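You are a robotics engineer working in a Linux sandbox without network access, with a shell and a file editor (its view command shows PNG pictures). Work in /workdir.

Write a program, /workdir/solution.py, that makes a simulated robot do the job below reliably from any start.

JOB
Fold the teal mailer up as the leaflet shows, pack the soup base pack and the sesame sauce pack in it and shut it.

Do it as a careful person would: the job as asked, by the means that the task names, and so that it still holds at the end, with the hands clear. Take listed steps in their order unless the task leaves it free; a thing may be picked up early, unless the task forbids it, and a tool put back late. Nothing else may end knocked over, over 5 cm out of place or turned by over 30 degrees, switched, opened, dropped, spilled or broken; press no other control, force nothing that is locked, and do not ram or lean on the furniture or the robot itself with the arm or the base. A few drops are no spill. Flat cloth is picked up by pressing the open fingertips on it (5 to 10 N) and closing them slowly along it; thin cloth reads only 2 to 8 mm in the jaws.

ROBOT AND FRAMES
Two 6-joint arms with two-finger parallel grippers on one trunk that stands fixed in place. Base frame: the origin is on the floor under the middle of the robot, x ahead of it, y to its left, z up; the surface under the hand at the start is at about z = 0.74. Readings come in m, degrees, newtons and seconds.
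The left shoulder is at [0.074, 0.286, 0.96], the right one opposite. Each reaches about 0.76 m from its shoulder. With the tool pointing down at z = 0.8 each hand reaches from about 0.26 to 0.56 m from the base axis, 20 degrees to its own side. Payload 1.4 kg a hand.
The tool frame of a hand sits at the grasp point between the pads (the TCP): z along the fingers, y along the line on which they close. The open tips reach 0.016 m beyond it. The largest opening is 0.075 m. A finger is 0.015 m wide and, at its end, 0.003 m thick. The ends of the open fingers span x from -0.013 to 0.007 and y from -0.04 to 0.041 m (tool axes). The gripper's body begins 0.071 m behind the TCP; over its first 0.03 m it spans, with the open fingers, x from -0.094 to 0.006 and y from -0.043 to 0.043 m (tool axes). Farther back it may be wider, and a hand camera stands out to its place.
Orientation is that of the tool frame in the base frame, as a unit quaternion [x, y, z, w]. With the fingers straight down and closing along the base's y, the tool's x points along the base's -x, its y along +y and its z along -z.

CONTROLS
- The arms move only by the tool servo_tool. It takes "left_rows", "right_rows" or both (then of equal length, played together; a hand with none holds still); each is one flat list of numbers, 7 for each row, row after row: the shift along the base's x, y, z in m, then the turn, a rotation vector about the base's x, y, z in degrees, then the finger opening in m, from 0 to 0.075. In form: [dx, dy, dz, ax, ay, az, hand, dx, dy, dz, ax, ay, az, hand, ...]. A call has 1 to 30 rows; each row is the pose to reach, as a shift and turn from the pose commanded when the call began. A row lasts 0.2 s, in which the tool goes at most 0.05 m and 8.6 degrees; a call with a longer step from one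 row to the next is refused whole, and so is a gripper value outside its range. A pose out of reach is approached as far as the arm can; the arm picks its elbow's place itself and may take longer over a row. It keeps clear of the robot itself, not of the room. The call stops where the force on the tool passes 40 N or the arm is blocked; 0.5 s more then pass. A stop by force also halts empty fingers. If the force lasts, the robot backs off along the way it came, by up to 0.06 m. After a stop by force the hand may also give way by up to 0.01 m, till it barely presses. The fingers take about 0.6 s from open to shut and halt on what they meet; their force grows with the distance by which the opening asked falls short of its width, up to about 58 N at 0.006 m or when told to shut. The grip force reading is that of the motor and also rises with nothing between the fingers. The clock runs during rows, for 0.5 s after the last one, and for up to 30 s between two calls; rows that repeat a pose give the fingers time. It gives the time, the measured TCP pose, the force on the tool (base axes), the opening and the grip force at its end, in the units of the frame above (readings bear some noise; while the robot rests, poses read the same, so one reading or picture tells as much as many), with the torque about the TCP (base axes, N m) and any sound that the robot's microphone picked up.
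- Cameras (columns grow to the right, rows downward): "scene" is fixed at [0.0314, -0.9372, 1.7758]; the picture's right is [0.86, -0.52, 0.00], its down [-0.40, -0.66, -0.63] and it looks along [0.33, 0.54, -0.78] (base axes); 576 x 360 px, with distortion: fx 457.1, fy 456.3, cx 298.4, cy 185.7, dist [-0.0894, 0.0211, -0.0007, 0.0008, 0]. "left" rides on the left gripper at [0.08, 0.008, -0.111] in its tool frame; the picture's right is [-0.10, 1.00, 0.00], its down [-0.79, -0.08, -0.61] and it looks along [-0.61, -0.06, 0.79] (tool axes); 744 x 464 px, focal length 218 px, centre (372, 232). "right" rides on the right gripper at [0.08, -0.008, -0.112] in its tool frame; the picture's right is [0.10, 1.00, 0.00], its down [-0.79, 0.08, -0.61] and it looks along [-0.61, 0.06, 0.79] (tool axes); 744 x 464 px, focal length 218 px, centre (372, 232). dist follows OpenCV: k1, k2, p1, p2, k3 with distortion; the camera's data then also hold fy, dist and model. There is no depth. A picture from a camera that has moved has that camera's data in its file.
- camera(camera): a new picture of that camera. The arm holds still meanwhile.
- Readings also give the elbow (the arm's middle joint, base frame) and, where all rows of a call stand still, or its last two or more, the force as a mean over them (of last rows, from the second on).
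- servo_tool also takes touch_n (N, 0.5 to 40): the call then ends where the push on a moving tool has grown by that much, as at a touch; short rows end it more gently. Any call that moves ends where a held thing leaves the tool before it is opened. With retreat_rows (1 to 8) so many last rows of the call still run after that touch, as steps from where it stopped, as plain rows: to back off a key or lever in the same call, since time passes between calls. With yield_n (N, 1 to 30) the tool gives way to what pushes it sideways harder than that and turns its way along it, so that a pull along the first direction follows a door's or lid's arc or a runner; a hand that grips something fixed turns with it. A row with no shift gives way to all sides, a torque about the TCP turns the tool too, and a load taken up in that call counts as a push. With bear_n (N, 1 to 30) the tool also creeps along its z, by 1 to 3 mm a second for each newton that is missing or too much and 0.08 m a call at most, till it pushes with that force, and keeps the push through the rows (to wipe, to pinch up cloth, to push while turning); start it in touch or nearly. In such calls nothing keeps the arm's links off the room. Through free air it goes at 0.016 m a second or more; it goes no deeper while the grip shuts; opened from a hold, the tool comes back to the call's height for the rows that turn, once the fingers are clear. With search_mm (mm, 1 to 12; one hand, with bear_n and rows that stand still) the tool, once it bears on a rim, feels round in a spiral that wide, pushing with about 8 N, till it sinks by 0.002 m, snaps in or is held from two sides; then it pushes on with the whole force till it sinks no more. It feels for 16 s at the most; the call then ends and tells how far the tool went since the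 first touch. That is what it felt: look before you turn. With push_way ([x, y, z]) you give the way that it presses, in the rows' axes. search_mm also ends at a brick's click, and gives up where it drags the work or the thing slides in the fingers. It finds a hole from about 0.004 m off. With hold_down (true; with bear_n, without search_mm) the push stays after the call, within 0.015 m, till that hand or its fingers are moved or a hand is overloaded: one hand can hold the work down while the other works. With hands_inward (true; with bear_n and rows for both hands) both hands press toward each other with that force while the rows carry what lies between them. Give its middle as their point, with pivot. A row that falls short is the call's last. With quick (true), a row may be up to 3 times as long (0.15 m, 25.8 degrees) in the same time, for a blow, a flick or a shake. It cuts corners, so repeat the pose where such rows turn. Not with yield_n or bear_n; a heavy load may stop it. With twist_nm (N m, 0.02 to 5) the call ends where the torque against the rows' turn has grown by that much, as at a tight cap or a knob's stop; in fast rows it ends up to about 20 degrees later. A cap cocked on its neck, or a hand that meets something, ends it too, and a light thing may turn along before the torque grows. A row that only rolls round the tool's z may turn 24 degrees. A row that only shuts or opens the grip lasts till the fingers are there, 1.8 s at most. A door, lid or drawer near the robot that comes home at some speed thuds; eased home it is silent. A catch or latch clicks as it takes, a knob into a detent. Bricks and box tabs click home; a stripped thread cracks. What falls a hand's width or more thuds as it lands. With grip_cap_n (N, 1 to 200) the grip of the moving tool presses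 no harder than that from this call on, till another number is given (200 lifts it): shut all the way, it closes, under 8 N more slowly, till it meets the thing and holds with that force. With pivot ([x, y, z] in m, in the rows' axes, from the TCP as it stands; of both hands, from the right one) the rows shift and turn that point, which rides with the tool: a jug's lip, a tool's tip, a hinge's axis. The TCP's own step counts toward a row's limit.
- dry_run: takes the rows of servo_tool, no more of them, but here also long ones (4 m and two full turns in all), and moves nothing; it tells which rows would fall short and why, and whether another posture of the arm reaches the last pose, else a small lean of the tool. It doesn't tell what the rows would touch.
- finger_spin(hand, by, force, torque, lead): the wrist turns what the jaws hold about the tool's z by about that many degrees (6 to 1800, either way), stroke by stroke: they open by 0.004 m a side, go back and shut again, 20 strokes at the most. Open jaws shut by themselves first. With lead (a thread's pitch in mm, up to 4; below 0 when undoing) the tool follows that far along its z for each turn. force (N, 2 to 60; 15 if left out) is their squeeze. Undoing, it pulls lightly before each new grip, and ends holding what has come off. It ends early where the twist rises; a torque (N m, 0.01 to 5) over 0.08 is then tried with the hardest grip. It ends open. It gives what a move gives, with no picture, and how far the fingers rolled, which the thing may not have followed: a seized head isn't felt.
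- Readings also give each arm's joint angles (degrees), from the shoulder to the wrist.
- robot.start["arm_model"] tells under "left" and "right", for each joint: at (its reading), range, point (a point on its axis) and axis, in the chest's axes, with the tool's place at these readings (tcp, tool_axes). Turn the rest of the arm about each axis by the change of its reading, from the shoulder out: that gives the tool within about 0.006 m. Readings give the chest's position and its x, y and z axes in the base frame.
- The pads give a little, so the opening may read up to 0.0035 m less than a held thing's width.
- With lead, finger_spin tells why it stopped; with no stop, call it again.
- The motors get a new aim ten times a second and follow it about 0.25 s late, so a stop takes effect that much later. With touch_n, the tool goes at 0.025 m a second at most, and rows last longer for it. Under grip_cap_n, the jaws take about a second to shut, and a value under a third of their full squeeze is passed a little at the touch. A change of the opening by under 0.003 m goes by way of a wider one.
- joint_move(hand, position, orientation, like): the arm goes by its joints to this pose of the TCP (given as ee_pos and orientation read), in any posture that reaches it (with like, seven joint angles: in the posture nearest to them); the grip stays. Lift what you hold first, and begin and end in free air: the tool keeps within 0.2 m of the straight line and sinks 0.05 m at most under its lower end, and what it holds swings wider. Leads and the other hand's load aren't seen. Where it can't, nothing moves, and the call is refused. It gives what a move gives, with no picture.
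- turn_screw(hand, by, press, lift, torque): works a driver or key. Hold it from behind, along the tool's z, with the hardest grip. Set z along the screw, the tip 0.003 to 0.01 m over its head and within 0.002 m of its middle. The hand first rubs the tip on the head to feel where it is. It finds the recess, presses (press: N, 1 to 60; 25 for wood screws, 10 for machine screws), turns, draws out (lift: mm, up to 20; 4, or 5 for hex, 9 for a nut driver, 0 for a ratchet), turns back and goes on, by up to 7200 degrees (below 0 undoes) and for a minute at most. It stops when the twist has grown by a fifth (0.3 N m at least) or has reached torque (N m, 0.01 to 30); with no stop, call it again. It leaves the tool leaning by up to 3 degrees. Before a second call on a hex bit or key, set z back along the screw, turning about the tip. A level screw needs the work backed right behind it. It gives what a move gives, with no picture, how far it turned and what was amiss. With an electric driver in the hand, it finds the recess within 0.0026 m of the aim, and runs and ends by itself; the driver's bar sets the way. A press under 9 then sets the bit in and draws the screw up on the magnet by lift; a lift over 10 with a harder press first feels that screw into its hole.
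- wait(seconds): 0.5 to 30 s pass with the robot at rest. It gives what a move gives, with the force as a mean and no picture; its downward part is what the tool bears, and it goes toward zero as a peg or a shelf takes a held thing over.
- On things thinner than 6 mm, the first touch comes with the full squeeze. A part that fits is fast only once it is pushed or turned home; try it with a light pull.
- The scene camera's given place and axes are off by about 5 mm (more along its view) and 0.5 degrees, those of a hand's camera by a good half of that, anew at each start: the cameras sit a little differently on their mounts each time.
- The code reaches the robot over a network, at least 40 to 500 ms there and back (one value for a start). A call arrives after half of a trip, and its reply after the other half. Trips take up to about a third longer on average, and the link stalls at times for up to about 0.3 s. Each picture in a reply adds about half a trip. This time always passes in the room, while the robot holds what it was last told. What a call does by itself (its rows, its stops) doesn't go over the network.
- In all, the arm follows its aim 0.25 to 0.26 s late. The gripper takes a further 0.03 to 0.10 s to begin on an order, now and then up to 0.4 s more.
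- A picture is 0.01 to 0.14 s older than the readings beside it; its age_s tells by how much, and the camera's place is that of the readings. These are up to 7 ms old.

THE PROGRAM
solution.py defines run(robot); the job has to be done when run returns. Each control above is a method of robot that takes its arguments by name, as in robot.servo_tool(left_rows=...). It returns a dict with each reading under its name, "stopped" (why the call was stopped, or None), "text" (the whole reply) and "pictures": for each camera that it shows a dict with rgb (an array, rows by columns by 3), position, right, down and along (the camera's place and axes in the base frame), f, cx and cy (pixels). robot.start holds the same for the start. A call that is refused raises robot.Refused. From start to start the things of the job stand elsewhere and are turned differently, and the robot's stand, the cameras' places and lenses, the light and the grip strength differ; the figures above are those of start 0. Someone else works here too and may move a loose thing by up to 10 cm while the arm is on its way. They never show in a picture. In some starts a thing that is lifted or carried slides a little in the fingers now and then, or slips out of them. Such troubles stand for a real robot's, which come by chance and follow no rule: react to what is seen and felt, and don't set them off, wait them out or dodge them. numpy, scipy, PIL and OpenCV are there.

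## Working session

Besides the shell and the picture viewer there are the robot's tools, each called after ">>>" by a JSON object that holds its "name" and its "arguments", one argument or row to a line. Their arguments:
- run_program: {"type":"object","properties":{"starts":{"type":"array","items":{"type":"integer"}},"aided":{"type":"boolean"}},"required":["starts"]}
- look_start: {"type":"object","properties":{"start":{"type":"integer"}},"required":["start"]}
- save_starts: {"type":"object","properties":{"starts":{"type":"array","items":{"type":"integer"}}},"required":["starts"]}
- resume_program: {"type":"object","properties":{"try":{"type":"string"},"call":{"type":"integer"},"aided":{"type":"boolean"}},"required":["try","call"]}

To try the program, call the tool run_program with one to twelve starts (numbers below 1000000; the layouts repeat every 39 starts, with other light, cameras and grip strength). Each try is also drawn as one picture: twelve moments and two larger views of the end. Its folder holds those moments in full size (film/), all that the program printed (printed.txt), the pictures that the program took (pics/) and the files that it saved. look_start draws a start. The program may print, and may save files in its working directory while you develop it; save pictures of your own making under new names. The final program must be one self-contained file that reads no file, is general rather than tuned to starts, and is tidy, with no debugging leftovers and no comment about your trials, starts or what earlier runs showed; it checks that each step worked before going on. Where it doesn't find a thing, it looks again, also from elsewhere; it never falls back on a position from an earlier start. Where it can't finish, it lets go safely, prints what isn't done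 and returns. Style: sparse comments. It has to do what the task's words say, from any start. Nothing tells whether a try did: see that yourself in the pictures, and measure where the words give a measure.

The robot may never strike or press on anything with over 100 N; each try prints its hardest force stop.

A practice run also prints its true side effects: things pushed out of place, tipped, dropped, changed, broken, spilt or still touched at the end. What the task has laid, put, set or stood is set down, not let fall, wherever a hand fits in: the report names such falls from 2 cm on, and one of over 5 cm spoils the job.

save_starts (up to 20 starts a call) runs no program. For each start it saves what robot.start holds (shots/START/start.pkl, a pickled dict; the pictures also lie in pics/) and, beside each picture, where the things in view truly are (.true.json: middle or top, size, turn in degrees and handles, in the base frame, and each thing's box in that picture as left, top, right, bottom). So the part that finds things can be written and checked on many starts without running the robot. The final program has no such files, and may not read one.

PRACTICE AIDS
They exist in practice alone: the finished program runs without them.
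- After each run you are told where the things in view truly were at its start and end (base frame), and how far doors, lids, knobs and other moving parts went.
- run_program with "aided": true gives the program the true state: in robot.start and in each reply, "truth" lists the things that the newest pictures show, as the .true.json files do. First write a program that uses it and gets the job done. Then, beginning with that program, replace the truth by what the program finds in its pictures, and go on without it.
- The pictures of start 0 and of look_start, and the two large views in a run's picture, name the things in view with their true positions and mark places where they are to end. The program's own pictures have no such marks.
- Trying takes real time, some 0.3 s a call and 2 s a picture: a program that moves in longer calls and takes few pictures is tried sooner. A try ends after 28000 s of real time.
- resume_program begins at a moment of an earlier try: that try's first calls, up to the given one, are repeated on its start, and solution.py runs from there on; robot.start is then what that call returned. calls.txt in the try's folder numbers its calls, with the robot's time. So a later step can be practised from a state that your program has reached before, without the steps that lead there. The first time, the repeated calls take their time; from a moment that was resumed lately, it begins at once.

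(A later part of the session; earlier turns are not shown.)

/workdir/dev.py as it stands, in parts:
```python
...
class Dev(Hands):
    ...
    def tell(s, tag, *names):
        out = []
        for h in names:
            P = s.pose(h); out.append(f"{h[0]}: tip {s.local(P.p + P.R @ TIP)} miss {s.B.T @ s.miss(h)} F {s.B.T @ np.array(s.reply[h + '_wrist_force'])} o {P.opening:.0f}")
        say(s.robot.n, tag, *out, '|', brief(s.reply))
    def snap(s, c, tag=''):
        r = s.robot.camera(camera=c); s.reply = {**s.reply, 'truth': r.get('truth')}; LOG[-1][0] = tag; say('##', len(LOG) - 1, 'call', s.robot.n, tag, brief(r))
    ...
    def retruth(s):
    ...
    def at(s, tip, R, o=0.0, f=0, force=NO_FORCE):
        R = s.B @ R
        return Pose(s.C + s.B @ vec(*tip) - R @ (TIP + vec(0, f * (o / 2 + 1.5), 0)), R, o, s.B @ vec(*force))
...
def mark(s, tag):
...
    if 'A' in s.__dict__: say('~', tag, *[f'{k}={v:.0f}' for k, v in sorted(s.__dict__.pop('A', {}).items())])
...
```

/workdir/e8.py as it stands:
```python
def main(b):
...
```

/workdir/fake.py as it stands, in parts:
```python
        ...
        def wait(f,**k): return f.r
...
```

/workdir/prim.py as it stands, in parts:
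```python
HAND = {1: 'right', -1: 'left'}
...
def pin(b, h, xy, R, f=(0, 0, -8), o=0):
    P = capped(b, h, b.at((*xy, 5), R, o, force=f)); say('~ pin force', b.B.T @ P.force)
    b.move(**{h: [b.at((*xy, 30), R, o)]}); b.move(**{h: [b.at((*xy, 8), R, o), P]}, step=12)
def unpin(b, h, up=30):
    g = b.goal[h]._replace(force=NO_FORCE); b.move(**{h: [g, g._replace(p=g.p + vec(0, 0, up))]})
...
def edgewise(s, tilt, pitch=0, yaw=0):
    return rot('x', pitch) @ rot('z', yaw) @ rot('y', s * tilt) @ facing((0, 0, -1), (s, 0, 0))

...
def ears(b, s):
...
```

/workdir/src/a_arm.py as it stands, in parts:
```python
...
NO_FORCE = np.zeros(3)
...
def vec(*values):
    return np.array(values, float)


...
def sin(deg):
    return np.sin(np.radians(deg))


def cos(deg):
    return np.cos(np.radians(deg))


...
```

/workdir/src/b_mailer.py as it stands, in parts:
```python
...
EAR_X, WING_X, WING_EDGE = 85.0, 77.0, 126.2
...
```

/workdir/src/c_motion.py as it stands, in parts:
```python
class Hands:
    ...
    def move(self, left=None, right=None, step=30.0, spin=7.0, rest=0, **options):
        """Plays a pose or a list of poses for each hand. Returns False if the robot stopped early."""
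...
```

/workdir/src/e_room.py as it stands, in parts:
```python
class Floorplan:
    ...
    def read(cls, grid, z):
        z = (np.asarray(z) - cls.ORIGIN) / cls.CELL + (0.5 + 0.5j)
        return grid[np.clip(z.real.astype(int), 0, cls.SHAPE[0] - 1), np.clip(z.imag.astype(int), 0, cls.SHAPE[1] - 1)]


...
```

```bash
cd /workdir && cat dev.py prim.py e8.py mk.py ll
```

```text
import base64, pickle, traceback, zlib
np.set_printoptions(suppress=True, precision=1, linewidth=200)
LOG, CALLS = [], []
def say(*a, **k): print(*a, **k, file=open('log.txt', 'a'))
def brief(r):
    out = []
    for t in r.get('truth') or []:
        n = ''.join(w[0] for w in t['name'].split()[2:])
        if 'now' in t and abs(t['now']) > 0.6: out.append(f"{n}={t['now']:.0f}")
        if t['name'] == 'teal mailer': out.append(f" box={[int(round(1000*x)) for x in t['centre']]},{t['yaw']:.0f},{t['tilt']}".replace(', ', ','))
    return ' '.join(sorted(out))
class Spy:
    def __init__(s, robot): s.r = robot; s.start = robot.start; s.Refused = robot.Refused; s.last = robot.start; s.n = STATE.get('n', 0)
    def __getattr__(s, name):
        def call(**kw):
            r = getattr(s.r, name)(**kw); s.n += 1
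            if name == 'camera': LOG.append(['', kw['camera'], r, s.last, s.n])
            elif name != 'dry_run':
                s.last = r
                extra = [l for l in r['text'].split('\n') if not l.startswith(('time', 'left_', 'right_', 'chest', 'stops so far', 'left joints', 'right joints'))]
                if extra: say('  !!', s.n, extra)
            return r
        return call
class Dev(Hands):
    def send(s, batch, options):
        if type(s.robot.r).__name__ == 'Fake': audit(s, batch)
        ok = Hands.send(s, batch, options)
        CALLS.append((s.robot.n, dict(s.sent), {k: tuple(v) for k, v in s.goal.items()}, {k: v for k, v in s.reply.items() if k not in ('text', 'pictures')}, (*s.C[:2], heading(s.B[:, 0])), dict(s.trim)))
        if not ok and not options: raise Failed('stopped')
        return ok
    def tell(s, tag, *names):
        out = []
        for h in names:
            P = s.pose(h); out.append(f"{h[0]}: tip {s.local(P.p + P.R @ TIP)} miss {s.B.T @ s.miss(h)} F {s.B.T @ np.array(s.reply[h + '_wrist_force'])} o {P.opening:.0f}")
        say(s.robot.n, tag, *out, '|', brief(s.reply))
    def snap(s, c, tag=''):
        r = s.robot.camera(camera=c); s.reply = {**s.reply, 'truth': r.get('truth')}; LOG[-1][0] = tag; say('##', len(LOG) - 1, 'call', s.robot.n, tag, brief(r))
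    def place(s, box): s.C = vec(*box[:2], 0); s.B = rot('z', box[2])
    def retruth(s):
        if not s.reply.get('truth') or type(s.robot.r).__name__ == 'Fake': return
        T = {t['name']: t for t in s.reply['truth']}; m = T['teal mailer']; A = [(0, 0)]; Bb = [m['centre'][:2]]
        for n, xy in (('back wall', (0, 51.5)), ('front wall', (0, -51.5)), ('left outer wall', (-88.5, 0)), ('right outer wall', (88.5, 0))):
            if 'teal mailer ' + n in T: A.append(xy); Bb.append(T['teal mailer ' + n]['pivot'][:2])
        a = np.array(A) @ [1, 1j]; c = np.array(Bb) @ [1000, 1000j]
        z = ((c - c.mean()) * np.conj(a - a.mean())).sum() + 3300 * np.exp(1j * np.radians(m['yaw'])); z /= abs(z); o = c.mean() - z * a.mean()
        s.place((o.real, o.imag, np.degrees(np.angle(z)))); say('box', s.C[:2], round(np.degrees(np.angle(z)), 1))
        CALLS.append((s.robot.n, dict(s.sent), {k: tuple(v) for k, v in s.goal.items()}, {k: v for k, v in s.reply.items() if k not in ('text', 'pictures')}, (*s.C[:2], heading(s.B[:, 0])), dict(s.trim)))
    def local(s, p): return s.B.T @ (p - s.C)
    def at(s, tip, R, o=0.0, f=0, force=NO_FORCE):
        R = s.B @ R
        return Pose(s.C + s.B @ vec(*tip) - R @ (TIP + vec(0, f * (o / 2 + 1.5), 0)), R, o, s.B @ vec(*force))
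def facing(along, camera):
    z = unit(along); y = unit(np.cross(z, camera)); return np.array([np.cross(y, z), y, z]).T
def run(robot):
    robot = Spy(robot)
    try:
        if 'left_ee_pos' not in robot.start: robot.start = robot.wait(seconds=0.5)
        b = Dev(robot)
        for h in SIDE: b.arms[h].errors, b.arms[h].mount = STATE[h]; b.forget(h, min(WIDE, b.opening(h)))
        b.place(STATE['box'])
        if 'sent' in STATE: b.sent = STATE['sent']; b.trim = STATE['trim']; b.goal = {k: Pose(*v) for k, v in STATE['goal'].items()}
        main(b)
    except Exception: say('EXC', *[l.strip()[:170] for l in traceback.format_exc().split('\n')[4:] if l.strip(' ~^')][-7:] if type(robot.r).__name__ == 'Fake' or 'stopped' not in traceback.format_exc() else ['stopped'], sep='\n')
    finally: pickle.dump(LOG, open('log.pkl', 'wb')); pickle.dump(CALLS, open('calls.pkl', 'wb'))
def cloud(P, side):
    F = []
    for u in np.arange(0, 76, 5.0):
        w = np.interp(u, (0, 13, 26, 39, 50, 57, 64), (11, 21.5, 34, 48, 62, 77, 100)); t = np.interp(u, (0, 26, 45, 66), (3, 6.5, 15, 22))
        F += [(x, s * (P.opening / 2 + y), 16 - u) for x in np.linspace(7, 7 - w, 2 + int(w / 15)) for y in (0, t) for s in (1, -1)]
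    Bd = [(x, y, z) for x in np.linspace(6, -94, 6) for y in np.linspace(-45, 45, 5) for z in (-60, -85)]
    Bd += [(-44 + 32 * cos(a), 32 * sin(a), z) for a in range(0, 360, 45) for z in range(-100, -201, -20)]
    Cm = [(88 + x, 8 * side + y, -122 + z) for x in (-22, 22) for y in (-22, 22) for z in (-22, 22)] + [(x, 0, -120) for x in (0, 20, 40, 60)]
    return [P.p + np.array(X, float) @ P.R.T for X in (F, Bd, Cm)]
def audit(s, batch):
    from scipy.spatial.distance import cdist
    A = s.__dict__.setdefault('A', {})
    def low(k, v): A[k] = min(A.get(k, 999), v)
    for i in range(len(next(iter(batch.values())))):
        C = {}; K = {}
        for h in SIDE:
            P = batch[h][i][2] if h in batch else s.goal[h]; C[h] = cloud(P, SIDE[h])
            K[h] = [balls(s.arms[h], q, P.opening) for q in (s.arms[h].aim(P), s.arms[h].solve(P.p, P.R))]
            if h in batch:
                q = s.arms[h].solve(*batch[h][i][:2]); low(h[0] + 'off', -np.linalg.norm(batch[h][i][0] - s.arms[h].chain(s.arms[h].joints(P))[0])); low(h[0] + 'slack', s.arms[h].slack(q)); low(h[0] + 'body', C[h][1][:, 2].min()); low(h[0] + 'cam', C[h][2][:, 2].min())
                
                for X, r in K[h]: low(h[0] + 'x', (X[:, 0] - r)[X[:, 2] - r < 135].min(initial=999))
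                X, r = K[h][1]; low(h[0] + 'body', (X[:, 2] - r)[r > 0].min())
                for k, v in panel_gap((X - s.C) @ s.B, getattr(s, 'folds', {}), getattr(s, 'watch', ()), r).items():
                    if v < 15: low(h[0] + ':' + k, v)
        for n, (X, rx), (Y, ry) in zip(('gapc', 'gap'), K['left'], K['right']): 
            D = cdist(X, Y) - rx[:, None] - ry; i_, j_ = np.unravel_index(D.argmin(), D.shape)
            if D.min() < A.get(n, 999): s.__dict__.setdefault('Apair', {})[n] = (s.local(X[i_]).round(), rx[i_], s.local(Y[j_]).round(), ry[j_])
            low(n, D.min())
def balls(arm, q, o):
    p, R, P, _, Fr = arm.chain(q); X = np.concatenate(cloud(Pose(p, R, o), arm.side)); seg = lambda a, b: np.linspace(a, b, 10)
    Wr = P[3] + vec((67, 0, -83), (62, 0, -50), (0, 0, -6), (0, 0, -74)) @ Fr[3].T
    return np.r_[X, Wr, seg(P[2] + Fr[2] @ (-60, 0, 40), P[3]), seg(P[1], P[2])], np.r_[np.zeros(len(X)), 28, 28, 50, 42, [35] * 20]
def mark(s, tag):
    if s.__dict__.get('A', {}).get('gapc', 99) < 15: say('~   pair', *s.Apair['gapc'])
    if 'A' in s.__dict__: say('~', tag, *[f'{k}={v:.0f}' for k, v in sorted(s.__dict__.pop('A', {}).items())])
Dev.mark = mark
def panel_gap(X, angles, names, r=0):
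    F = folded(angles); out = {}
    for n in names:
        R, t = F[n]; Q = (X - t) @ R; poly = PANELS[n].outline.astype(np.float32)
        a = poly; e = np.roll(a, -1, 0) - a; d = Q[:, None, :2] - a
        u = np.clip((d * e).sum(2) / (e * e).sum(1), 0, 1); edge = np.linalg.norm(d - u[..., None] * e, axis=2).min(1)
        edge[(e[:, 0] * d[..., 1] - e[:, 1] * d[..., 0] > 0).all(1)] = 0
        out[n] = (np.hypot(edge, Q[:, 2] - 1.5) - r).min() - 1.5
    return out
HAND = {1: 'right', -1: 'left'}
def capped(b, h, P):
    arm = b.arms[h]; off = np.linalg.norm(arm.chain(arm.aim(P))[0] - arm.chain(arm.joints(P))[0])
    return P._replace(force=P.force * min(1, 88 / off))
def pin(b, h, xy, R, f=(0, 0, -8), o=0):
    P = capped(b, h, b.at((*xy, 5), R, o, force=f)); say('~ pin force', b.B.T @ P.force)
    b.move(**{h: [b.at((*xy, 30), R, o)]}); b.move(**{h: [b.at((*xy, 8), R, o), P]}, step=12)
def unpin(b, h, up=30):
    g = b.goal[h]._replace(force=NO_FORCE); b.move(**{h: [g, g._replace(p=g.p + vec(0, 0, up))]})
def pry(b, h, edge, out, length, upto, R, o=60, push=9):
    out = vec(*out, 0); edge = vec(*edge, 0); Z = vec(0, 0, 1)
    A = lambda d, z, fi=0, fz=0: b.at(edge + out * (d + 1.5) + Z * z, R, o, np.sign(R[:, 1] @ out), -fi * out + fz * Z)
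    b.move(**{h: [A(10, 40)]}); b.move(**{h: [A(5, 7)]}, step=15); b.settle(h)
    b.move(**{h: [A(4, 1, 0, -1.5), A(0, 1, 2, -2), A(0, 1, push, -3)]}, step=3, rest=1); b.tell('push', h)
    arc = lambda a: A(length * (cos(a) - 1), 1 + length * sin(a), push * cos(a) + 2 * sin(a), -push * sin(a) + min(a / 10, 2) * cos(a))
    b.move(**{h: [arc(a) for a in range(5, upto + 1, 5)]}, step=6); b.tell('arc', h)
    g = arc(upto)._replace(force=NO_FORCE)
    b.move(**{h: [g, A(12, length * sin(upto))]}, step=15); b.tell('off', h)
def slack(b, h, path): return min(b.arms[h].slack(b.arms[h].aim(P)) for P in path)
def choose(b, h, build, options, need=4):
    for o in options:
        if slack(b, h, build(o)) > need: say('~ chose', o); return o
    raise Failed('no option')
def sideways(s, tilt, ahead):
    return facing((-s * sin(tilt) * cos(ahead), sin(tilt) * sin(ahead), -cos(tilt)), (-s * sin(ahead), -cos(ahead), 0))
def edgewise(s, tilt, pitch=0, yaw=0):
    return rot('x', pitch) @ rot('z', yaw) @ rot('y', s * tilt) @ facing((0, 0, -1), (s, 0, 0))

def fake(b): return type(b.robot.r).__name__ == 'Fake'
def park(b, h, z=190):
    s = SIDE[h]; b.move(**{h: Pose(vec(300, 350 * s, z), rot('z', -60 * s) @ DOWN, b.goal[h].opening)})
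def upright(h, z):
    d = z - complex(60, 300 * SIDE[h]); lean = np.interp(abs(d), (400, 550), (0, 24))
    return rot('z', np.angle(d, deg=True)) @ rot('y', -lean) @ rot('z', -90 * SIDE[h]) @ DOWN
def tip_at(z, height, R, o=0, force=NO_FORCE): return Pose(vec(z.real, z.imag, height) - R @ TIP, R, o, vec(*force))
def shove(b, z, e, move):
    track = z + e * move[2]; h = 'left' if track.imag.mean() > 0 else 'right'
    park(b, HAND[SIDE[h]])
    A = lambda z, hh, f=NO_FORCE: tip_at(z, hh, upright(h, z), force=f)
    b.move(**{h: [A(track[0], 60)]}); b.move(**{h: [A(track[0], 6), A(track[0], 0, (0, 0, -2))]}, step=15)
    v = np.gradient(track); v *= 1.5 / abs(v)
    b.move(**{h: [A(p, 0, (f.real, f.imag, -2)) for p, f in zip(track[1:], v[1:])]}, step=8)
    b.move(**{h: [A(track[-1] - 3 * v[-1], 1), A(track[-1] - 3 * v[-1], 60)]})
def packs(b):
    T = {t['name']: t for t in b.reply['truth']}
    return [(complex(*T[n]['centre'][:2]) * 1000, T[n]['yaw']) for n in ('soup base pack', 'sesame sauce pack') if n in T]
def rect(z, yaw): return z + spin(yaw) * np.array([45 + 26j, -45 + 26j, -45 - 26j, 45 - 26j])
def carry(b, h, a, c):
    def R(z, yaw):
        rad = np.angle(z - complex(60, 300 * SIDE[h]), deg=True); return rot('z', rad + wrap(yaw - rad, 180)) @ rot('y', -5) @ DOWN
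    A = lambda p, hh, o: tip_at(p[0], hh, R(*p), o)
    b.move(**{h: [A(a, 60, 75)]}); b.move(**{h: A(a, 5, 75)}, step=15); b.settle(h)
    b.move(**{h: A(a, 5, 0)}, rest=5, grip_cap_n=12); say('grip', b.opening(h), b.reply[h + '_wrist_force'])
    b.move(**{h: [A(a, 50, 0), A(c, 50, 0)]}); b.tell('carried', h); b.move(**{h: A(c, 5, 0)}, step=10); b.move(**{h: A(c, 5, 75)}, rest=3, grip_cap_n=200); b.move(**{h: A(c, 60, 75)})
def ang(b, n):
    T = {t['name'][12:]: t for t in b.reply.get('truth') or []}
    return T[n]['now'] if n in T else 0
def face(b, p, R, o, force=NO_FORCE, deep=0):
    """The inner face of the finger on the -y side touches p."""
    f = -np.sign(R[1, 1]); return b.at(p + 1.5 * f * R[:, 1] + deep * R[:, 2], R, o, f, force)
def W(X, a, w, r, off=0): return vec(X, WALL_Y, 1.5) + rot('x', -a) @ (vec(0, -103, 0) + rot('x', -w) @ vec(0, -r, -off))
def w1(b):
    h = 'left'; X = -45; E = FRONT_EDGE; RH = edgewise(1, 15, -14)
    A = lambda p, pitch=5, o=66, force=NO_FORCE, tilt=0, deep=0: face(b, p, edgewise(-1, tilt, pitch), o, force, deep)
    b.move(left=A(vec(X, -125, 50)), right=b.at((X + 10, 98, 80), RH))
    pin(b, 'right', (X + 10, 98), RH, (0, -1, -18)); b.mark('pin')
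    def arc(a, P=6, F=1.6, r=58.2, dz=0, dn=0):
        R = rot('z', np.interp(a, (9, 12), (5, -4))) @ edgewise(-1, np.interp(a, (3, 9, 25, 44), (-6, 22, 22, 10)), 5 + .3 * a)
        return face(b, W(X, a, 0, r, 0.5) + vec(0, 0, dz) + 5 * R[:, 0], R, 66, rot('x', -a) @ vec(0, P, min(a / 8, F) - dn))
    for P in (6, 6, 6):
        b.move(left=[arc(0, 0, r=70, dz=40), arc(0, 0, r=63, dz=6)], step=15); b.settle(h)
        b.move(left=[arc(0, 0, r=62, dn=1.5), arc(0, 2, dn=2), arc(0, P, dn=2.5)], step=3, rest=1)
        b.move(left=[arc(a) for a in (3, 5, 7, 9, 12, 16, 20, 26, 32, 38, 44)]); b.tell('arc', h); b.mark('pry')
        b.move(left=[arc(32), arc(24, 4, .8), arc(18, 3, .3), arc(16, 0, 0), arc(16, 0, 0, 72)], step=20); b.snap('left', 'off'); b.retruth()
        if ang(b, 'back wall') > 6 or fake(b): break
    U = lambda a, r=58.2, f=NO_FORCE, o=60: A(W(X, a, 0, r, 1.5), np.interp(a, (12, 30), (22, 30)), o, rot('x', -a) @ f, 0, 28)
    b.move(left=[U(13, 72), U(13, 60), U(13, 58.2, vec(0, 3, 0))], step=15); b.tell('under', h)
    b.move(left=[U(a, 58.2, vec(0, np.interp(a, (17, 55), (2.5, .3)), 1.3)) for a in (18, 24, 32, 40, 50, 60)], step=12); b.tell('raised', h)
    b.move(left=U(60, o=0, f=vec(0, 0, 1.3)), rest=4); b.tell('pinched', h); b.snap('left', 'pinched'); b.mark('pinch')
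    unpin(b, 'right', 30); b.move(right=[b.at((40, 130, 60), RH), b.at((200, 150, 110), RH)]); park(b, 'right'); b.tell('free', h)
    G = lambda a, ab, F: A(W(X, a, ab - a, 58.2, 0), 90 - ab, 0, force=rot('x', -a) @ vec(0, 0, -F), deep=28)
    b.move(left=[G(*g) for g in ((48, 66, 0), (34, 74, 2), (17, 84, 3), (0, 95, 3))], step=10); b.tell('down', h); b.mark('down')
    b.move(left=G(0, 110, 3), step=10); b.reply = b.robot.wait(seconds=20); b.tell('held', h)
    b.move(left=[A(W(X, 0, 80, 58.2), 10, 0, deep=28), A(W(X, 0, 65, 58.2), 25, 0, deep=28)]); g = b.goal[h]._replace(opening=40)
    b.move(left=g, rest=2); b.move(left=g._replace(p=g.p - 50 * g.R[:, 2])); b.snap('left', 'released'); b.retruth(); park(b, h); b.mark('release')
def w2(b, w0=60, goal=(370, -40, -95)):
    h = 'right'; X = 20
    G = lambda w, r=28, o=0, F=0: b.at(W(X, 0, w, r), edgewise(1, 0, 90 - w), o, force=(0, 0, -F))
    b.move(right=[G(80, 130, 40), G(w0 + 5, 80, 40)]); b.move(right=G(w0 + 5, 28, 26), step=12); b.settle(h); b.move(right=G(w0 + 5), rest=4); b.snap(h, 'pinch'); b.mark('pinch')
    for w in (90, 120, 142):
        b.move(right=[G(a, F=2.5) for a in np.linspace(w - 20 if w < 145 else w, w, 3)], step=10); b.tell(f'lean {w}', h)
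    b.reply = b.robot.wait(seconds=25); b.tell('held', h); b.mark('lean')
    b.move(right=[G(120, F=1.5), G(100, F=.5), G(85)]); b.tell('back', h); b.retruth()
    b.place(goal); b.move(right=G(85), step=15, spin=4); b.tell('turned', h)
    b.move(right=G(85, o=30), rest=2); b.move(right=G(85, 110, 30)); b.snap(h, 'released'); b.retruth(); b.mark('turn')
def w3(b):
    a0 = ang(b, 'back wall') or 24
    h = 'right'; RH = edgewise(-1, 30)
    b.move(left=b.at((-190, 25, 80), RH)); pin(b, 'left', (-190, 25), RH, (0, 0, -14))
    def G(a, x=48, off=7, F=0):
        n = rot('x', a) @ vec(0, 0, 1); R = facing((-1, np.interp(a, (60, 130), (.3, -.1)), -.35), rot("x", np.clip(a, 75, 110)) @ vec(0, 0, 1))
        return b.at(spot('back', vec(x, 232, -off), {'back': a}), R, 0, force=F * n)
    b.move(right=[G(70, 200), G(a0, 150, 25), G(a0, 48, 25)]); b.tell('under', h); b.snap('left', 'under'); b.mark('under')
    for l in ((30, 40, 50, 60), (70, 80, 90, 100), (110, 120, 130, 140), (148,)):
        b.move(right=[G(a, F=1.1) for a in l], step=20); b.tell(f'push {l[-1]}', h)
    b.snap('scene', 'over'); b.reply = b.robot.wait(seconds=25); b.tell('held', h); b.mark('over')
    b.move(right=[G(a, F=1.1 * (a - 80) / 60) for a in (130, 115, 100, 85)] + [G(80, 48, 20), G(80, 170, 20)]); unpin(b, 'left', 60); b.snap('left', 'end'); b.retruth(); b.mark('off')
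def shift(b, goal):
    h = 'right'; G = lambda r=28, o=0: b.at(W(20, 0, 82, r), edgewise(1, 10, 8), o)
    b.move(right=[G(130, 40), G(80, 40)]); b.move(right=G(28, 30), step=12); b.move(right=G(), rest=4)
    b.place(goal); b.move(right=G(), step=15, spin=4); b.move(right=G(o=30), rest=2); b.move(right=G(110, 30)); b.snap(h, 'shifted'); b.retruth(); b.mark('shift')
def ears(b, s):
    h, k = HAND[s], HAND[-s]; RH = edgewise(-s, 20); R = edgewise(s, 42); Z = 17; Y = 54.5
    b.folds = dict(front=80, back=80); b.watch = ('lid', 'tuck', 'wing+', 'wing-', 'front', 'back')
    A = lambda x, y, o, f=NO_FORCE, z=Z: b.at((s * x, y, z), R, o, force=vec(*f) * (s, 1, 1))
    b.move(**{k: b.at((-s * 90, -8, 110), RH), h: A(160, 0, 75, z=110)}); b.move(**{k: b.at((-s * 45, -5, 70), RH)}); pin(b, k, (-s * 45, -5), RH, (0, 0, -18)); b.mark('pin')
    for t in (1, -1):
        def one(e, F=1.8, z=Z):
            x, y = EAR_X + 46.6 * cos(e) - 8, Y + 1.5 - 46.6 * sin(e); o = np.interp(e, (0, 65), (75, 20))
            return A(x, t * (y - o / 2), o, (-F * sin(e), -t * F * cos(e), 0), z)
        b.move(**{h: [one(-13, 0, 75)._replace(p=one(-13, 0, 75).p + s * 30 * b.B[:, 0])]}); b.move(**{h: [one(-13, 0)._replace(p=one(-13, 0).p + s * 30 * b.B[:, 0]), one(-13, 0)]}, step=15); b.tell('by', h)
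        b.move(**{h: [one(0, 0)] + [one(e) for e in (15, 30, 45, 60, 72)]}, step=8); b.tell('one', h)
        b.move(**{h: [one(50, 1), one(30, 0), one(10, 0)]}, step=15); b.tell('off', h)
        g = b.goal[h]; b.move(**{h: g._replace(p=g.p + s * 30 * b.B[:, 0])})
    b.snap(h, 'ones'); b.mark('ones')
    two = lambda e, F=0: A(EAR_X + 32 * cos(e) + 5, 0, min(75, 2 * (Y - 32 * sin(e)) - 3 + 6 * cos(e)), (-F, 0, 0))
    b.move(**{h: [A(150, 0, 75), two(20)]}, step=15)
    for l in (((40, 2), (60, 3), (80, 3.5)), ((100, 3.5), (120, 3)), ((135, 3), (144, 3))):
        b.move(**{h: [two(*a) for a in l]}, step=6); b.tell(f'two {l[-1]}', h)
    b.snap(h, 'over'); b.reply = b.robot.wait(seconds=25); b.tell('held', h)
    b.move(**{h: [two(120, 1.5), two(90, 0), A(150, 0, 45), A(150, 0, 45, z=90)]}, step=15); b.snap(h, 'ears'); b.mark('two')
    unpin(b, k, 100); b.retruth()
def main(b):
    b.snap('left'); b.retruth(); park(b,'left'); b.move(right=b.at((200,0,150),edgewise(1,20))); shift(b,(370,-40,-92)); ears(b,1); ears(b,-1)
import sys,pickle,base64,glob
exp,s=sys.argv[1],int(sys.argv[2])
st=pickle.load(open('devcal.pkl','rb'))[s]
if len(sys.argv)>3:
    n=int(sys.argv[4]); C=[c for c in pickle.load(open(glob.glob(f'runs/{int(sys.argv[3]):03d}_*')[0]+'/calls.pkl','rb')) if c[0]<=n][-1]
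    st.update(n=n,sent=C[1],goal=C[2],box=C[4],trim=C[5])
src=''.join(open(f).read() for f in ('src/a_arm.py','src/b_mailer.py','src/c_motion.py','src/e_room.py','dev.py','prim.py',exp))
open('solution.py','w').write(src+f"\nSTATE = pickle.loads(base64.b64decode({base64.b64encode(pickle.dumps(st))!r}))\n")
import fake; fake.check(s,C[3] if len(sys.argv)>3 else None)
#!/bin/sh
cd /workdir; cat $(ls -d runs/* | tail -1)/log.txt | sed 's/  */ /g; s/\[ /[/g'; [ $# -gt 0 ] && python3 show.py - "$@"; true
```

```bash
cd /workdir && cat show.py fake.py tools.py top.py rd.py; cat src/e_room.py; ./ll; ls runs/045_start38 runs/045_start38/pics
```

```text
import sys,glob
from tools import *
d=sorted(glob.glob('runs/*'))[-1] if len(sys.argv)<2 or sys.argv[1]=='-' else glob.glob(f'runs/{int(sys.argv[1]):03d}_*')[0]
L=pickle.load(open(d+'/log.pkl','rb'))
idx=[int(a) for a in sys.argv[2:]] or range(len(L))
ims=[]
for i in idx:
    t,c,r=L[i][:3]; im=r['pictures'][c]['rgb']
    if c!='scene': im=im[::-1,::-1][104:,84:660]
    ims.append(lab(im,f'{i} {c} {t}'))
save('a',grid(ims,3 if len(ims)>4 else 2))
import pickle,os,glob,numpy as np,runpy
from scipy.spatial.transform import Rotation as Ro
def check(s,first=None):
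    os.makedirs('/tmp/fk',exist_ok=True); os.chdir('/tmp/fk')
    if os.path.exists('log.txt'): os.remove('log.txt')
    G=runpy.run_path('/workdir/solution.py')
    S=pickle.load(open(f'/workdir/shots/{s}/start.pkl','rb'))
    class Fake:
        fake=True
        class Refused(Exception): pass
        def __init__(f):
            f.start=dict(S); f.start.update(first or {}); f.start['text']=''; f.start['stopped']=None; f.r=dict(f.start); f.cmd={}
            for h in ('left','right'):
                f.cmd[h]=G['STATE']['sent'][h] if 'sent' in G['STATE'] else (1000*np.array(f.r[h+'_ee_pos'])-G['TABLE'],Ro.from_quat(f.r[h+'_orientation']).as_matrix())
        def servo_tool(f,**k):
            f.r=dict(f.r)
            for h in ('left','right'):
                if h+'_rows' not in k: continue
                w=np.array(k[h+'_rows']).reshape(-1,7); p,R=f.cmd[h]
                Rs=Ro.from_rotvec(np.r_[[[0,0,0]],w[:,3:6]],degrees=True)
                assert np.degrees((Rs[1:]*Rs[:-1].inv()).magnitude()).max()<8.6 and np.linalg.norm(np.diff(np.r_[[[0,0,0]],w[:,:3]],axis=0),axis=1).max()<0.05,'step too long'
                p,R=p+1000*w[-1,:3],Rs[-1].as_matrix()@R; f.cmd[h]=p,R
                f.r.update({h+'_ee_pos':(p+G['TABLE'])/1000,h+'_orientation':Ro.from_matrix(R).as_quat(),h+'_opening':w[-1,6],h+'_joint angles':np.insert(G['Arm'](h).solve(p,R),2,0)})
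            return f.r
        def wait(f,**k): return f.r
        def camera(f,camera): return {'pictures':{camera:S['pictures'][camera]},'truth':f.r.get('truth')}
    G['run'](Fake())
    t=open('log.txt').read() if os.path.exists('log.txt') else ''
    os.chdir('/workdir')
    print(''.join(l+'\n' for l in t.split('\n') if l.startswith('~')),end='')
    print(t[t.index('EXC'):] if 'EXC' in t else 'fake ok')
import pickle, json, numpy as np, cv2
def start(s): return pickle.load(open(f'/workdir/shots/{s}/start.pkl','rb'))
def truth(s):
    T={}
    for c in ['scene','left','right']:
        for t in json.load(open(f'/workdir/shots/{s}/pics/000_{c}.true.json'))['things']: T[t['name']]=t
    return T
def save(n,im): cv2.imwrite('/workdir/v/'+n+'.png', im[...,::-1] if im.ndim==3 else im)
def load(p): return cv2.imread(p)[...,::-1].copy()
def grid(ims,n):
    h=max(i.shape[0] for i in ims); w=max(i.shape[1] for i in ims)
    rows=(len(ims)+n-1)//n
    G=np.zeros((rows*h,n*w,3),np.uint8)
    for k,i in enumerate(ims):
        if i.ndim==2: i=np.dstack([i]*3)
        G[k//n*h:k//n*h+i.shape[0],k%n*w:k%n*w+i.shape[1]]=i
    return G
def lab(im,t):
    im=np.ascontiguousarray(im); cv2.putText(im,str(t),(4,16),0,0.55,(255,255,0),1,cv2.LINE_AA); return im
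def rays(c, uv):
    uv=np.asarray(uv,float).reshape(-1,1,2)
    K=np.array([[c['f'],0,c['cx']],[0,c.get('fy',c['f']),c['cy']],[0,0,1]])
    n=cv2.undistortPoints(uv,K,np.array(c.get('dist',np.zeros(5)),float)).reshape(-1,2)
    return n[:,:1]*np.array(c['right'])+n[:,1:]*np.array(c['down'])+np.array(c['along'])
def hit(c,uv,z):
    d=rays(c,uv); return np.array(c['position'])+d*((z-c['position'][2])/d[:,2:])
def tri(obs):
    A=0;b=0
    for c,uv in obs:
        d=rays(c,uv)[0]; d/=np.linalg.norm(d); M=np.eye(3)-np.outer(d,d); A=A+M; b=b+M@c['position']
    return np.linalg.solve(A,b)
def proj(c,P):
    Q=(np.asarray(P)-c['position'])@np.array([c['right'],c['down'],c['along']]).T
    x,y=Q[...,0]/Q[...,2],Q[...,1]/Q[...,2]
    if 'dist' in c:
        k1,k2,p1,p2,k3=c['dist']; r=x*x+y*y; g=1+k1*r+k2*r*r+k3*r**3
        x,y=x*g+2*p1*x*y+p2*(r+2*x*x),y*g+p1*(r+2*y*y)+2*p2*x*y
    return np.stack([x*c['f']+c['cx'],y*c.get('fy',c['f'])+c['cy']],-1)
from tools import *
ims=[]
X,Y=np.meshgrid(np.arange(0.9,0.05,-0.005),np.arange(0.45,-0.75,-0.005),indexing='ij')
for s in range(39):
    c=start(s)['pictures']['scene']
    uv=proj(c,np.stack([X,Y,0*X+0.74],-1)).astype(np.float32)
    im=cv2.remap(c['rgb'],uv[...,0],uv[...,1],cv2.INTER_LINEAR)
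    im=np.clip(im*(110/np.median(c['rgb'])),0,255).astype(np.uint8)
    px=lambda x,y:(int((0.45-y)/0.005),int((0.9-x)/0.005))
    cv2.circle(im,px(0.37,-0.12),2,(255,0,0),-1); cv2.circle(im,px(0.37,-0.12),43,(255,0,0),1)
    ims.append(lab(im,s))
save('a',grid(ims,7))
import pickle,glob,runpy,sys
d=glob.glob(f'runs/{int(sys.argv[1]):03d}_*')[0]
globals().update(runpy.run_path(d+'/solution.py'))
h=sys.argv[2]; a=Arm(h); a.errors,a.mount=STATE[h]; B=rot('z',STATE['box'][2]); C0=vec(*STATE['box'][:2],0)
for n,s,g,rep,bx,_ in pickle.load(open(d+'/calls.pkl','rb')):
    if str(n) not in sys.argv[3:]: continue
    B=rot('z',bx[2]); C0=vec(*bx[:2],0)
    q=np.delete(np.array(rep[h+'_joint angles']),2); p,R=a.tool(q,g[h][3]); p1,R1=a.tool(q)
    tau=np.radians(a.solve(*s[h])-q)*a.STIFFNESS
    J=np.array([a.torques(q,e) for e in np.eye(3)]).T; W=1/vec(.4,.4,.4,.08,.08,.08)
    F=np.linalg.lstsq(J*W[:,None],tau*W,rcond=None)[0]
    print(n,'tip',B.T@(p+R@TIP-C0),'nosag',B.T@(p1+R1@TIP-C0),'Fread',-B.T@rep[h+'_wrist_force'],'Fspring',B.T@F,np.round(100*(tau-J@F)),brief(rep))


class Floorplan:
    """Maps of the table, indexed by points given as complex numbers x + iy."""

    CELL, ORIGIN, SHAPE = 5.0, complex(0, -800), (200, 280)

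    def __init__(self, table, clutter):
        self.on_table, self.clear = self.distance(~table), self.distance(clutter)

    @classmethod
    def cells(cls):
        i, j = np.indices(cls.SHAPE)
        return cls.ORIGIN + cls.CELL * (i + 1j * j)

    @classmethod
    def distance(cls, mask):
        return cls.CELL * np.minimum(cv2.distanceTransform((~mask).astype(np.uint8), cv2.DIST_L2, 5), 1000)

    @classmethod
    def cover(cls, polygons):
        mask = np.zeros(cls.SHAPE, np.uint8)
        for polygon in polygons:
            z = (np.asarray(polygon) - cls.ORIGIN) / cls.CELL
            cv2.fillPoly(mask, [np.c_[z.imag, z.real].round().astype(np.int32)], 1)
        return mask > 0

    @classmethod
    def read(cls, grid, z):
        z = (np.asarray(z) - cls.ORIGIN) / cls.CELL + (0.5 + 0.5j)
        return grid[np.clip(z.real.astype(int), 0, cls.SHAPE[0] - 1), np.clip(z.imag.astype(int), 0, cls.SHAPE[1] - 1)]


def spin(deg):
    return np.exp(1j * np.radians(deg))


def reach(z):
    """Distance of table points from the seat of the nearer arm."""
    return np.hypot(z.real - 60, np.abs(z.imag) - 300)


class Shoves:
    """Plans how a fingertip on the table slides the flat blank about by pushing square against its edges."""

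    HUB, GYRATION, FINGER, RUN_UP = 45j, 135.0, 5.0, 17.0
    RIGHT_EDGES = ((192 + 47j, 1j), (192 - 47j, -1j), (209.7 + 34j, 1), (209.7 - 30j, 1), (24 - 109.7j, -1j),
                   (75 - 109.7j, -1j), (5 + 261.5j, 1j), (38 + 261.5j, 1j), (72.4 + 228j, 1), (126.2 + 170j, 1),
                   (131.6 - 78j, 1), (131.6 + 78j, 1))
    RIGHT_HULL = (210 + 46j, 210, 210 - 46j, 170 - 50j, 132 - 92j, 107 - 107j, 40 - 110j, 170 + 50j, 132 + 92j,
                  126 + 153j, 126 + 185j, 70 + 248j, 51 + 262j, 15 + 262j)

    def __init__(self, plan, packs=()):
        edges = [*self.RIGHT_EDGES, *((-np.conj(p), -np.conj(n)) for p, n in self.RIGHT_EDGES)]
        self.moves = [self.slide(p, n, length) for p, n in edges for length in (10, 22, 45, 80, 130)]
        self.hull = np.r_[self.RIGHT_HULL, -np.conj(self.RIGHT_HULL)]
        cells, from_packs = plan.cells(), plan.distance(plan.cover(packs))
        self.room = np.minimum(plan.clear, from_packs) - 12
        self.room = np.minimum(self.room, cells.real - 130)
        self.footing = plan.on_table - 50
        self.finger_fits = ((plan.on_table > 12) & (plan.clear > 55) & (from_packs > 25) & (cells.real > 215)
                            & (reach(cells) < 540) & (reach(cells) > 190))

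    @classmethod
    def slide(cls, point, normal, length):
        """The blank's shift and turn, and the finger's track, in five stages of one push (box frame)."""
        arm = point - cls.HUB
        rate = (np.conj(arm) * -normal).imag / cls.GYRATION ** 2
        turns = np.exp(1j * rate * np.linspace(0, length, 5) / abs(1j * rate * arm - normal))
        shifts = cls.HUB * (1 - turns) - normal * (turns - 1) / (1j * rate)
        return shifts, turns, np.r_[point + cls.RUN_UP * normal, shifts + turns * (point + cls.FINGER * normal)]

    def margin(self, z, e):
        room = Floorplan.read(self.room, z[..., None] + e[..., None] * self.hull).min(-1)
        return np.minimum(room, Floorplan.read(self.footing, z + e * self.HUB))

    @staticmethod
    def error(z, e, goal):
        return np.hypot(np.abs(z - goal[0]) / 14, np.angle(e / goal[1], deg=True) / 5)

    def search(self, start, goal, width=250):
        """A short list of (place, turn, move) that brings the blank from start to goal, or as near as found."""
        shifts, turns, tracks = map(np.array, zip(*self.moves))
        z, e, routes = np.array([start[0]]), np.array([start[1]]), [[]]
        best = float(self.error(*start, goal)), []
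        while best[0] > 0.7 and routes and len(routes[0]) < 16:
            fits = Floorplan.read(self.finger_fits, z[:, None, None] + e[:, None, None] * tracks).all(-1)
            i, k = np.nonzero(fits)
            zs, es = z[i, None] + e[i, None] * shifts[k, 1:], e[i, None] * turns[k, 1:]
            free = self.margin(zs, es).min(-1) >= np.minimum(self.margin(z, e), 0)[i]
            i, k, zs, es = i[free], k[free], zs[free, -1], es[free, -1]
            errors = self.error(zs, es, goal)
            order = np.argsort(errors)
            kind = np.round(zs / 20) + 1000 * np.round(np.angle(es, deg=True) / 8)
            keep = order[np.sort(np.unique(kind[order], return_index=True)[1])[:width]]
            routes = [routes[i[n]] + [(z[i[n]], e[i[n]], self.moves[k[n]])] for n in keep]
            z, e = zs[keep], es[keep]
            if routes and errors[keep[0]] < best[0] - 0.2:
                best = errors[keep[0]], routes[0]
        return best[1]
## 0 call 132 box=[328,-34,741],-103,0 bw=78 fw=79 l=1 lfe=-1 tf=1
box [328.1 -34. ] -103.5
## 1 call 141 shifted box=[369,-42,741],-93,0 bw=76 fw=82 l=1 lfe=-1 rfe=-1 tf=1
box [369.2 -41.8] -92.7
~ pin force [0. 0. -18.]
147 by r: tip [136.8 40.8 17.2] miss [14.4 11.8 0.2] F [5.9 -0.5 0.1] o 75 | box=[375,-39,741],-89,0 bw=75 fw=82 lfe=-1 rfe=-1 rlw=8
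148 one r: tip [87.3 -0.5 16.8] miss [-4.1 -2.2 -0.2] F [0.2 0.9 -0.6] o 20 | box=[376,-38,741],-88,0 bw=77 fw=82 lfe=-1 rfe=-1 rlw=10
149 off r: tip [123.8 17.3 17.5] miss [1. 2.6 0.5] F [-1.7 1.6 0.6] o 66 | box=[376,-38,741],-88,0 bw=77 fw=80 lfe=-1 rfe=-1 rlw=10
152 by r: tip [123.1 -26.2 17.5] miss [0.6 2.7 0.5] F [0.6 0.1 1.9] o 75 | box=[376,-38,741],-88,0 bw=77 fw=80 lfe=-1 rfe=-1
153 one r: tip [91.7 4.1 17.2] miss [0.3 5.8 0.2] F [1.8 -1.5 -0.3] o 20 | box=[376,-38,741],-88,0 bw=77 fw=85 lfe=-1 rfe=87 rlw=10
154 off r: tip [124.2 -11.5 14.9] miss [1.3 3.1 -2.1] F [-1.1 4.7 -2.4] o 67 | box=[376,-38,741],-88,0 bw=77 fw=83 lfe=-1 rfe=42
## 2 call 156 ones box=[376,-38,741],-88,0 bw=77 fw=83 lfe=-1 rfe=42
158 two (80, 3.5) r: tip [90.9 1.1 19. ] miss [-4.6 1.1 2. ] F [2.3 3.8 -1.2] o 44 | box=[376,-38,741],-88,0 bw=77 fw=83 lfe=-1 rfe=90 rlw=10
159 two (120, 3) r: tip [66.1 7.6 23.4] miss [-7.9 7.6 6.4] F [0.7 0.7 0.5] o 48 | box=[376,-38,741],-88,0 bw=77 fw=76 lfe=-1 rfe=133 rlw=10
160 two (144, 3) r: tip [55.8 8.8 23.6] miss [-8.3 8.8 6.6] F [1.2 0.9 0.4] o 64 | box=[376,-38,741],-88,0 bw=77 fw=72 lfe=-1 rfe=150 rlw=10
## 3 call 161 over box=[376,-38,741],-88,0 bw=77 fw=72 lfe=-1 rfe=150 rlw=10
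162 held r: tip [55.6 7.7 23.2] miss [-8.5 7.7 6.2] F [0.5 0.5 0.2] o 64 | box=[376,-38,741],-88,0 bw=77 fw=72 lfe=-1 rfe=150 rlw=10
## 4 call 164 ears box=[376,-38,741],-88,0 bw=77 fw=72 lfe=-1 rfe=90 rlw=10
box [375.8 -37.9] -87.6
~ pin force [0. 0. -18.]
171 by l: tip [-134.8 43.1 21.9] miss [-12.4 14.1 4.9] F [-7.3 -1.4 4.3] o 75 | box=[382,-41,741],-92,0 bw=75 fw=72 lfe=-1 llw=5 rfe=90
172 one l: tip [-81.7 0.4 22.9] miss [9.7 -1.3 5.9] F [-0.4 -1. 0.4] o 20 | box=[382,-41,741],-92,0 bw=76 fw=72 lfe=-1 llw=38 rfe=90
173 off l: tip [-119.9 14.2 18.1] miss [3. -0.4 1.1] F [0.8 -1.1 -0.3] o 67 | box=[382,-41,741],-92,0 bw=72 fw=72 lfe=-1 llw=34 rfe=90
176 by l: tip [-119.3 -25.7 18.1] miss [3.1 3.3 1.1] F [-0.8 -1.1 0.7] o 75 | box=[382,-41,741],-92,0 bw=72 fw=72 lfe=-1 rfe=90 rlw=10
177 one l: tip [-87.7 4.2 21. ] miss [3.7 5.8 4. ] F [-3.5 -0.5 0.4] o 20 | box=[382,-41,741],-92,0 bw=72 fw=84 lfe=91 llw=34 rfe=90
178 off l: tip [-121.7 -12.4 16.7] miss [1.2 2.3 -0.3] F [0.4 0.6 0.1] o 66 | box=[382,-41,741],-92,0 bw=72 fw=83 lfe=45 rfe=90 rlw=10
## 5 call 180 ones box=[382,-41,741],-92,0 bw=72 fw=83 lfe=45 rfe=90 rlw=10
182 two (80, 3.5) l: tip [-86.1 3.5 24.3] miss [9.4 3.5 7.3] F [-1.1 4.1 -2.1] o 44 | box=[382,-41,741],-92,0 bw=72 fw=82 lfe=99 llw=34 rfe=90
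183 two (120, 3) l: tip [-58.5 9. 28.9] miss [15.5 9. 11.9] F [0.1 -0. 0.9] o 48 | box=[382,-41,741],-92,0 bw=72 fw=73 lfe=133 llw=34 rfe=90
184 two (144, 3) l: tip [-50.3 7.5 28.3] miss [13.8 7.5 11.3] F [-2.2 -1. 1.4] o 64 | box=[382,-41,741],-92,0 bw=72 fw=72 lfe=148 llw=34 rfe=90
## 6 call 185 over box=[382,-41,741],-92,0 bw=72 fw=72 lfe=148 llw=34 rfe=90
186 held l: tip [-49.4 7.5 28.7] miss [14.8 7.5 11.7] F [-0.8 0.6 1. ] o 64 | box=[382,-41,741],-92,0 bw=72 fw=72 l=1 lfe=149 llw=34 rfe=90
## 7 call 188 ears box=[382,-41,741],-92,0 bw=72 fw=71 lfe=89 llw=34 rfe=90
box [382.4 -41.1] -92.2
runs/045_start38:
calls.pkl
calls.txt
film
film.png
log.pkl
log.txt
pics
printed.txt
solution.py

runs/045_start38/pics:
165_left.json
165_left.png
166_left.json
166_left.png
176_right.json
176_right.png
192_right.json
192_right.png
197_right.json
197_right.png
201_right.json
201_right.png
218_left.json
218_left.png
223_left.json
223_left.png
227_left.json
227_left.png
```

View /workdir/start0/pics/000_scene.png

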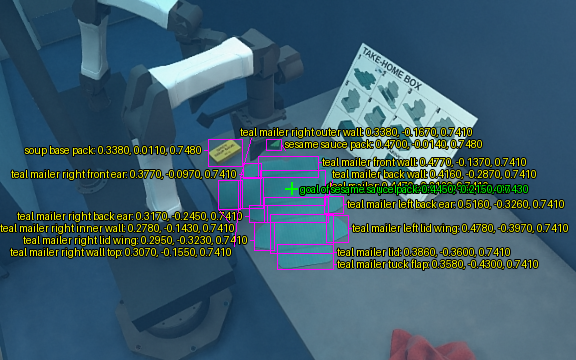

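```bash
cd /workdir && python3 show.py 45 1 2 3 4 6 7
```

```text
(no output)
```

View /workdir/v/a.png

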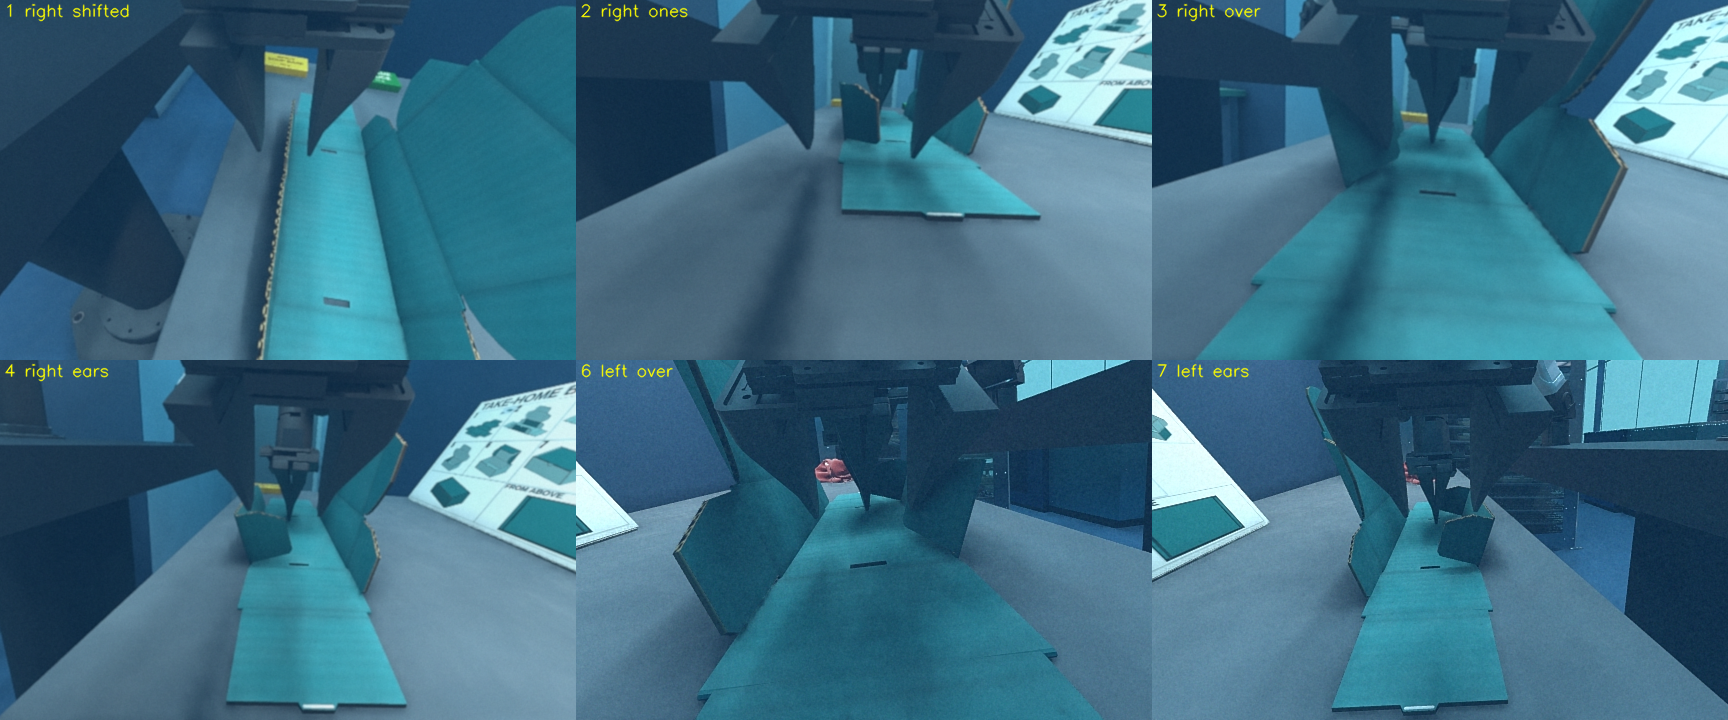

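```bash
cd /workdir && python3 - <<'E'
s=open('prim.py').read()
i=s.index('def ears(b, s):')
s=s[:i]+'''def ears(b, s):
    h, k = HAND[s], HAND[-s]; RH = edgewise(-s, 20); R = edgewise(s, 42); Z = 17; Y = 54.5
    b.folds = dict(front=80, back=80); b.watch = ('lid', 'tuck', 'wing+', 'wing-', 'front', 'back')
    A = lambda x, y, o, f=NO_FORCE, z=Z: b.at((s * x, y, z), R, o, force=vec(*f) * (s, 1, 1))
    b.move(**{k: b.at((-s * 90, -8, 110), RH), h: A(160, 0, 75, z=110)}); b.move(**{k: b.at((-s * 45, -5, 70), RH)}); pin(b, k, (-s * 45, -5), RH, (0, 0, -18)); b.mark('pin')
    for t in (1, -1):
        def one(e, F=1.8, z=Z, dx=0):
            x, y = EAR_X + 46.6 * cos(e) - 8 + dx, Y + 3 - 46.6 * sin(e); o = np.interp(e, (0, 65), (46, 20))
            pitch = np.interp(e, (0, 50), (18, 0)) * (t > 0); Re = edgewise(s, 42, pitch)
            return b.at((s * x, t * y, z + pitch * .45), Re, o, t * np.sign(Re[1, 1]), (-s * F * sin(e), -t * F * cos(e), 0))
        b.move(**{h: [one(-15, 0, 75, 30)]}); b.move(**{h: [one(-15, 0, Z, 30), one(-15, 0)]}, step=15); b.tell('by', h)
        b.move(**{h: [one(0, 0)] + [one(e) for e in (15, 30, 45, 60, 72)]}, step=8); b.tell('one', h)
        b.move(**{h: [one(50, 1), one(30, 0), one(20, 0), one(20, 0, Z, 30)]}, step=15); b.tell('off', h); b.mark('one')
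    b.snap(h, 'ones')
    two = lambda e, F=0: A(EAR_X + 32 * cos(e) + 5, 0, min(75, 2 * (Y - 32 * sin(e)) - 3 + 6 * cos(e)), (-F, 0, 0))
    b.move(**{h: [A(150, 0, 75), two(20)]}, step=15)
    for l in (((40, 2), (60, 3), (80, 3.5)), ((100, 3.5), (120, 3)), ((135, 3), (144, 3))):
        b.move(**{h: [two(*a) for a in l]}, step=6); b.tell(f'two {l[-1]}', h)
    b.snap(h, 'over'); b.reply = b.robot.wait(seconds=25 if s > 0 else 2); b.tell('held', h)
    b.move(**{h: [two(120, 1.5), two(90, 0), A(150, 0, 45), A(150, 0, 45, z=90)]}, step=15); b.snap(h, 'ears'); b.mark('two')
    unpin(b, k, 100); b.retruth()
'''
open('prim.py','w').write(s)
open('e8.py','w').write('''def main(b):
    b.snap('right'); b.retruth(); ears(b,1); ears(b,-1)
''')
E
python3 mk.py e8.py 38 45 141
```

```text
~ pin force [  0.   0. -18.]
~ pin gap=124 gapc=110 l:tuck=9 lbody=75 lcam=77 loff=-72 lslack=27 lx=278 rbody=163 rcam=124 roff=-3 rslack=32 rx=279
~ one gap=50 gapc=64 r:wing+=3 rbody=54 rcam=26 roff=-14 rslack=33 rx=300
~ one gap=50 gapc=63 rbody=70 rcam=31 roff=-18 rslack=35 rx=269
~ two gap=26 gapc=34 r:back=13 r:front=13 r:lid=12 r:wing+=8 rbody=70 rcam=31 roff=-14 rslack=35 rx=299
~ pin force [  0.   0. -18.]
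~ pin gap=102 gapc=94 l:tuck=9 lbody=75 lcam=77 loff=-64 lslack=43 lx=282 r:tuck=6 rbody=75 rcam=77 roff=-51 rslack=40 rx=292
~ one gap=50 gapc=63 l:wing-=3 lbody=54 lcam=26 loff=-13 lslack=43 lx=312
~ one gap=50 gapc=62 lbody=70 lcam=31 loff=-19 lslack=40 lx=277
~ two gap=26 gapc=27 l:back=13 l:front=13 l:lid=12 l:wing-=8 lbody=70 lcam=31 loff=-21 lslack=45 lx=308
fake ok
```

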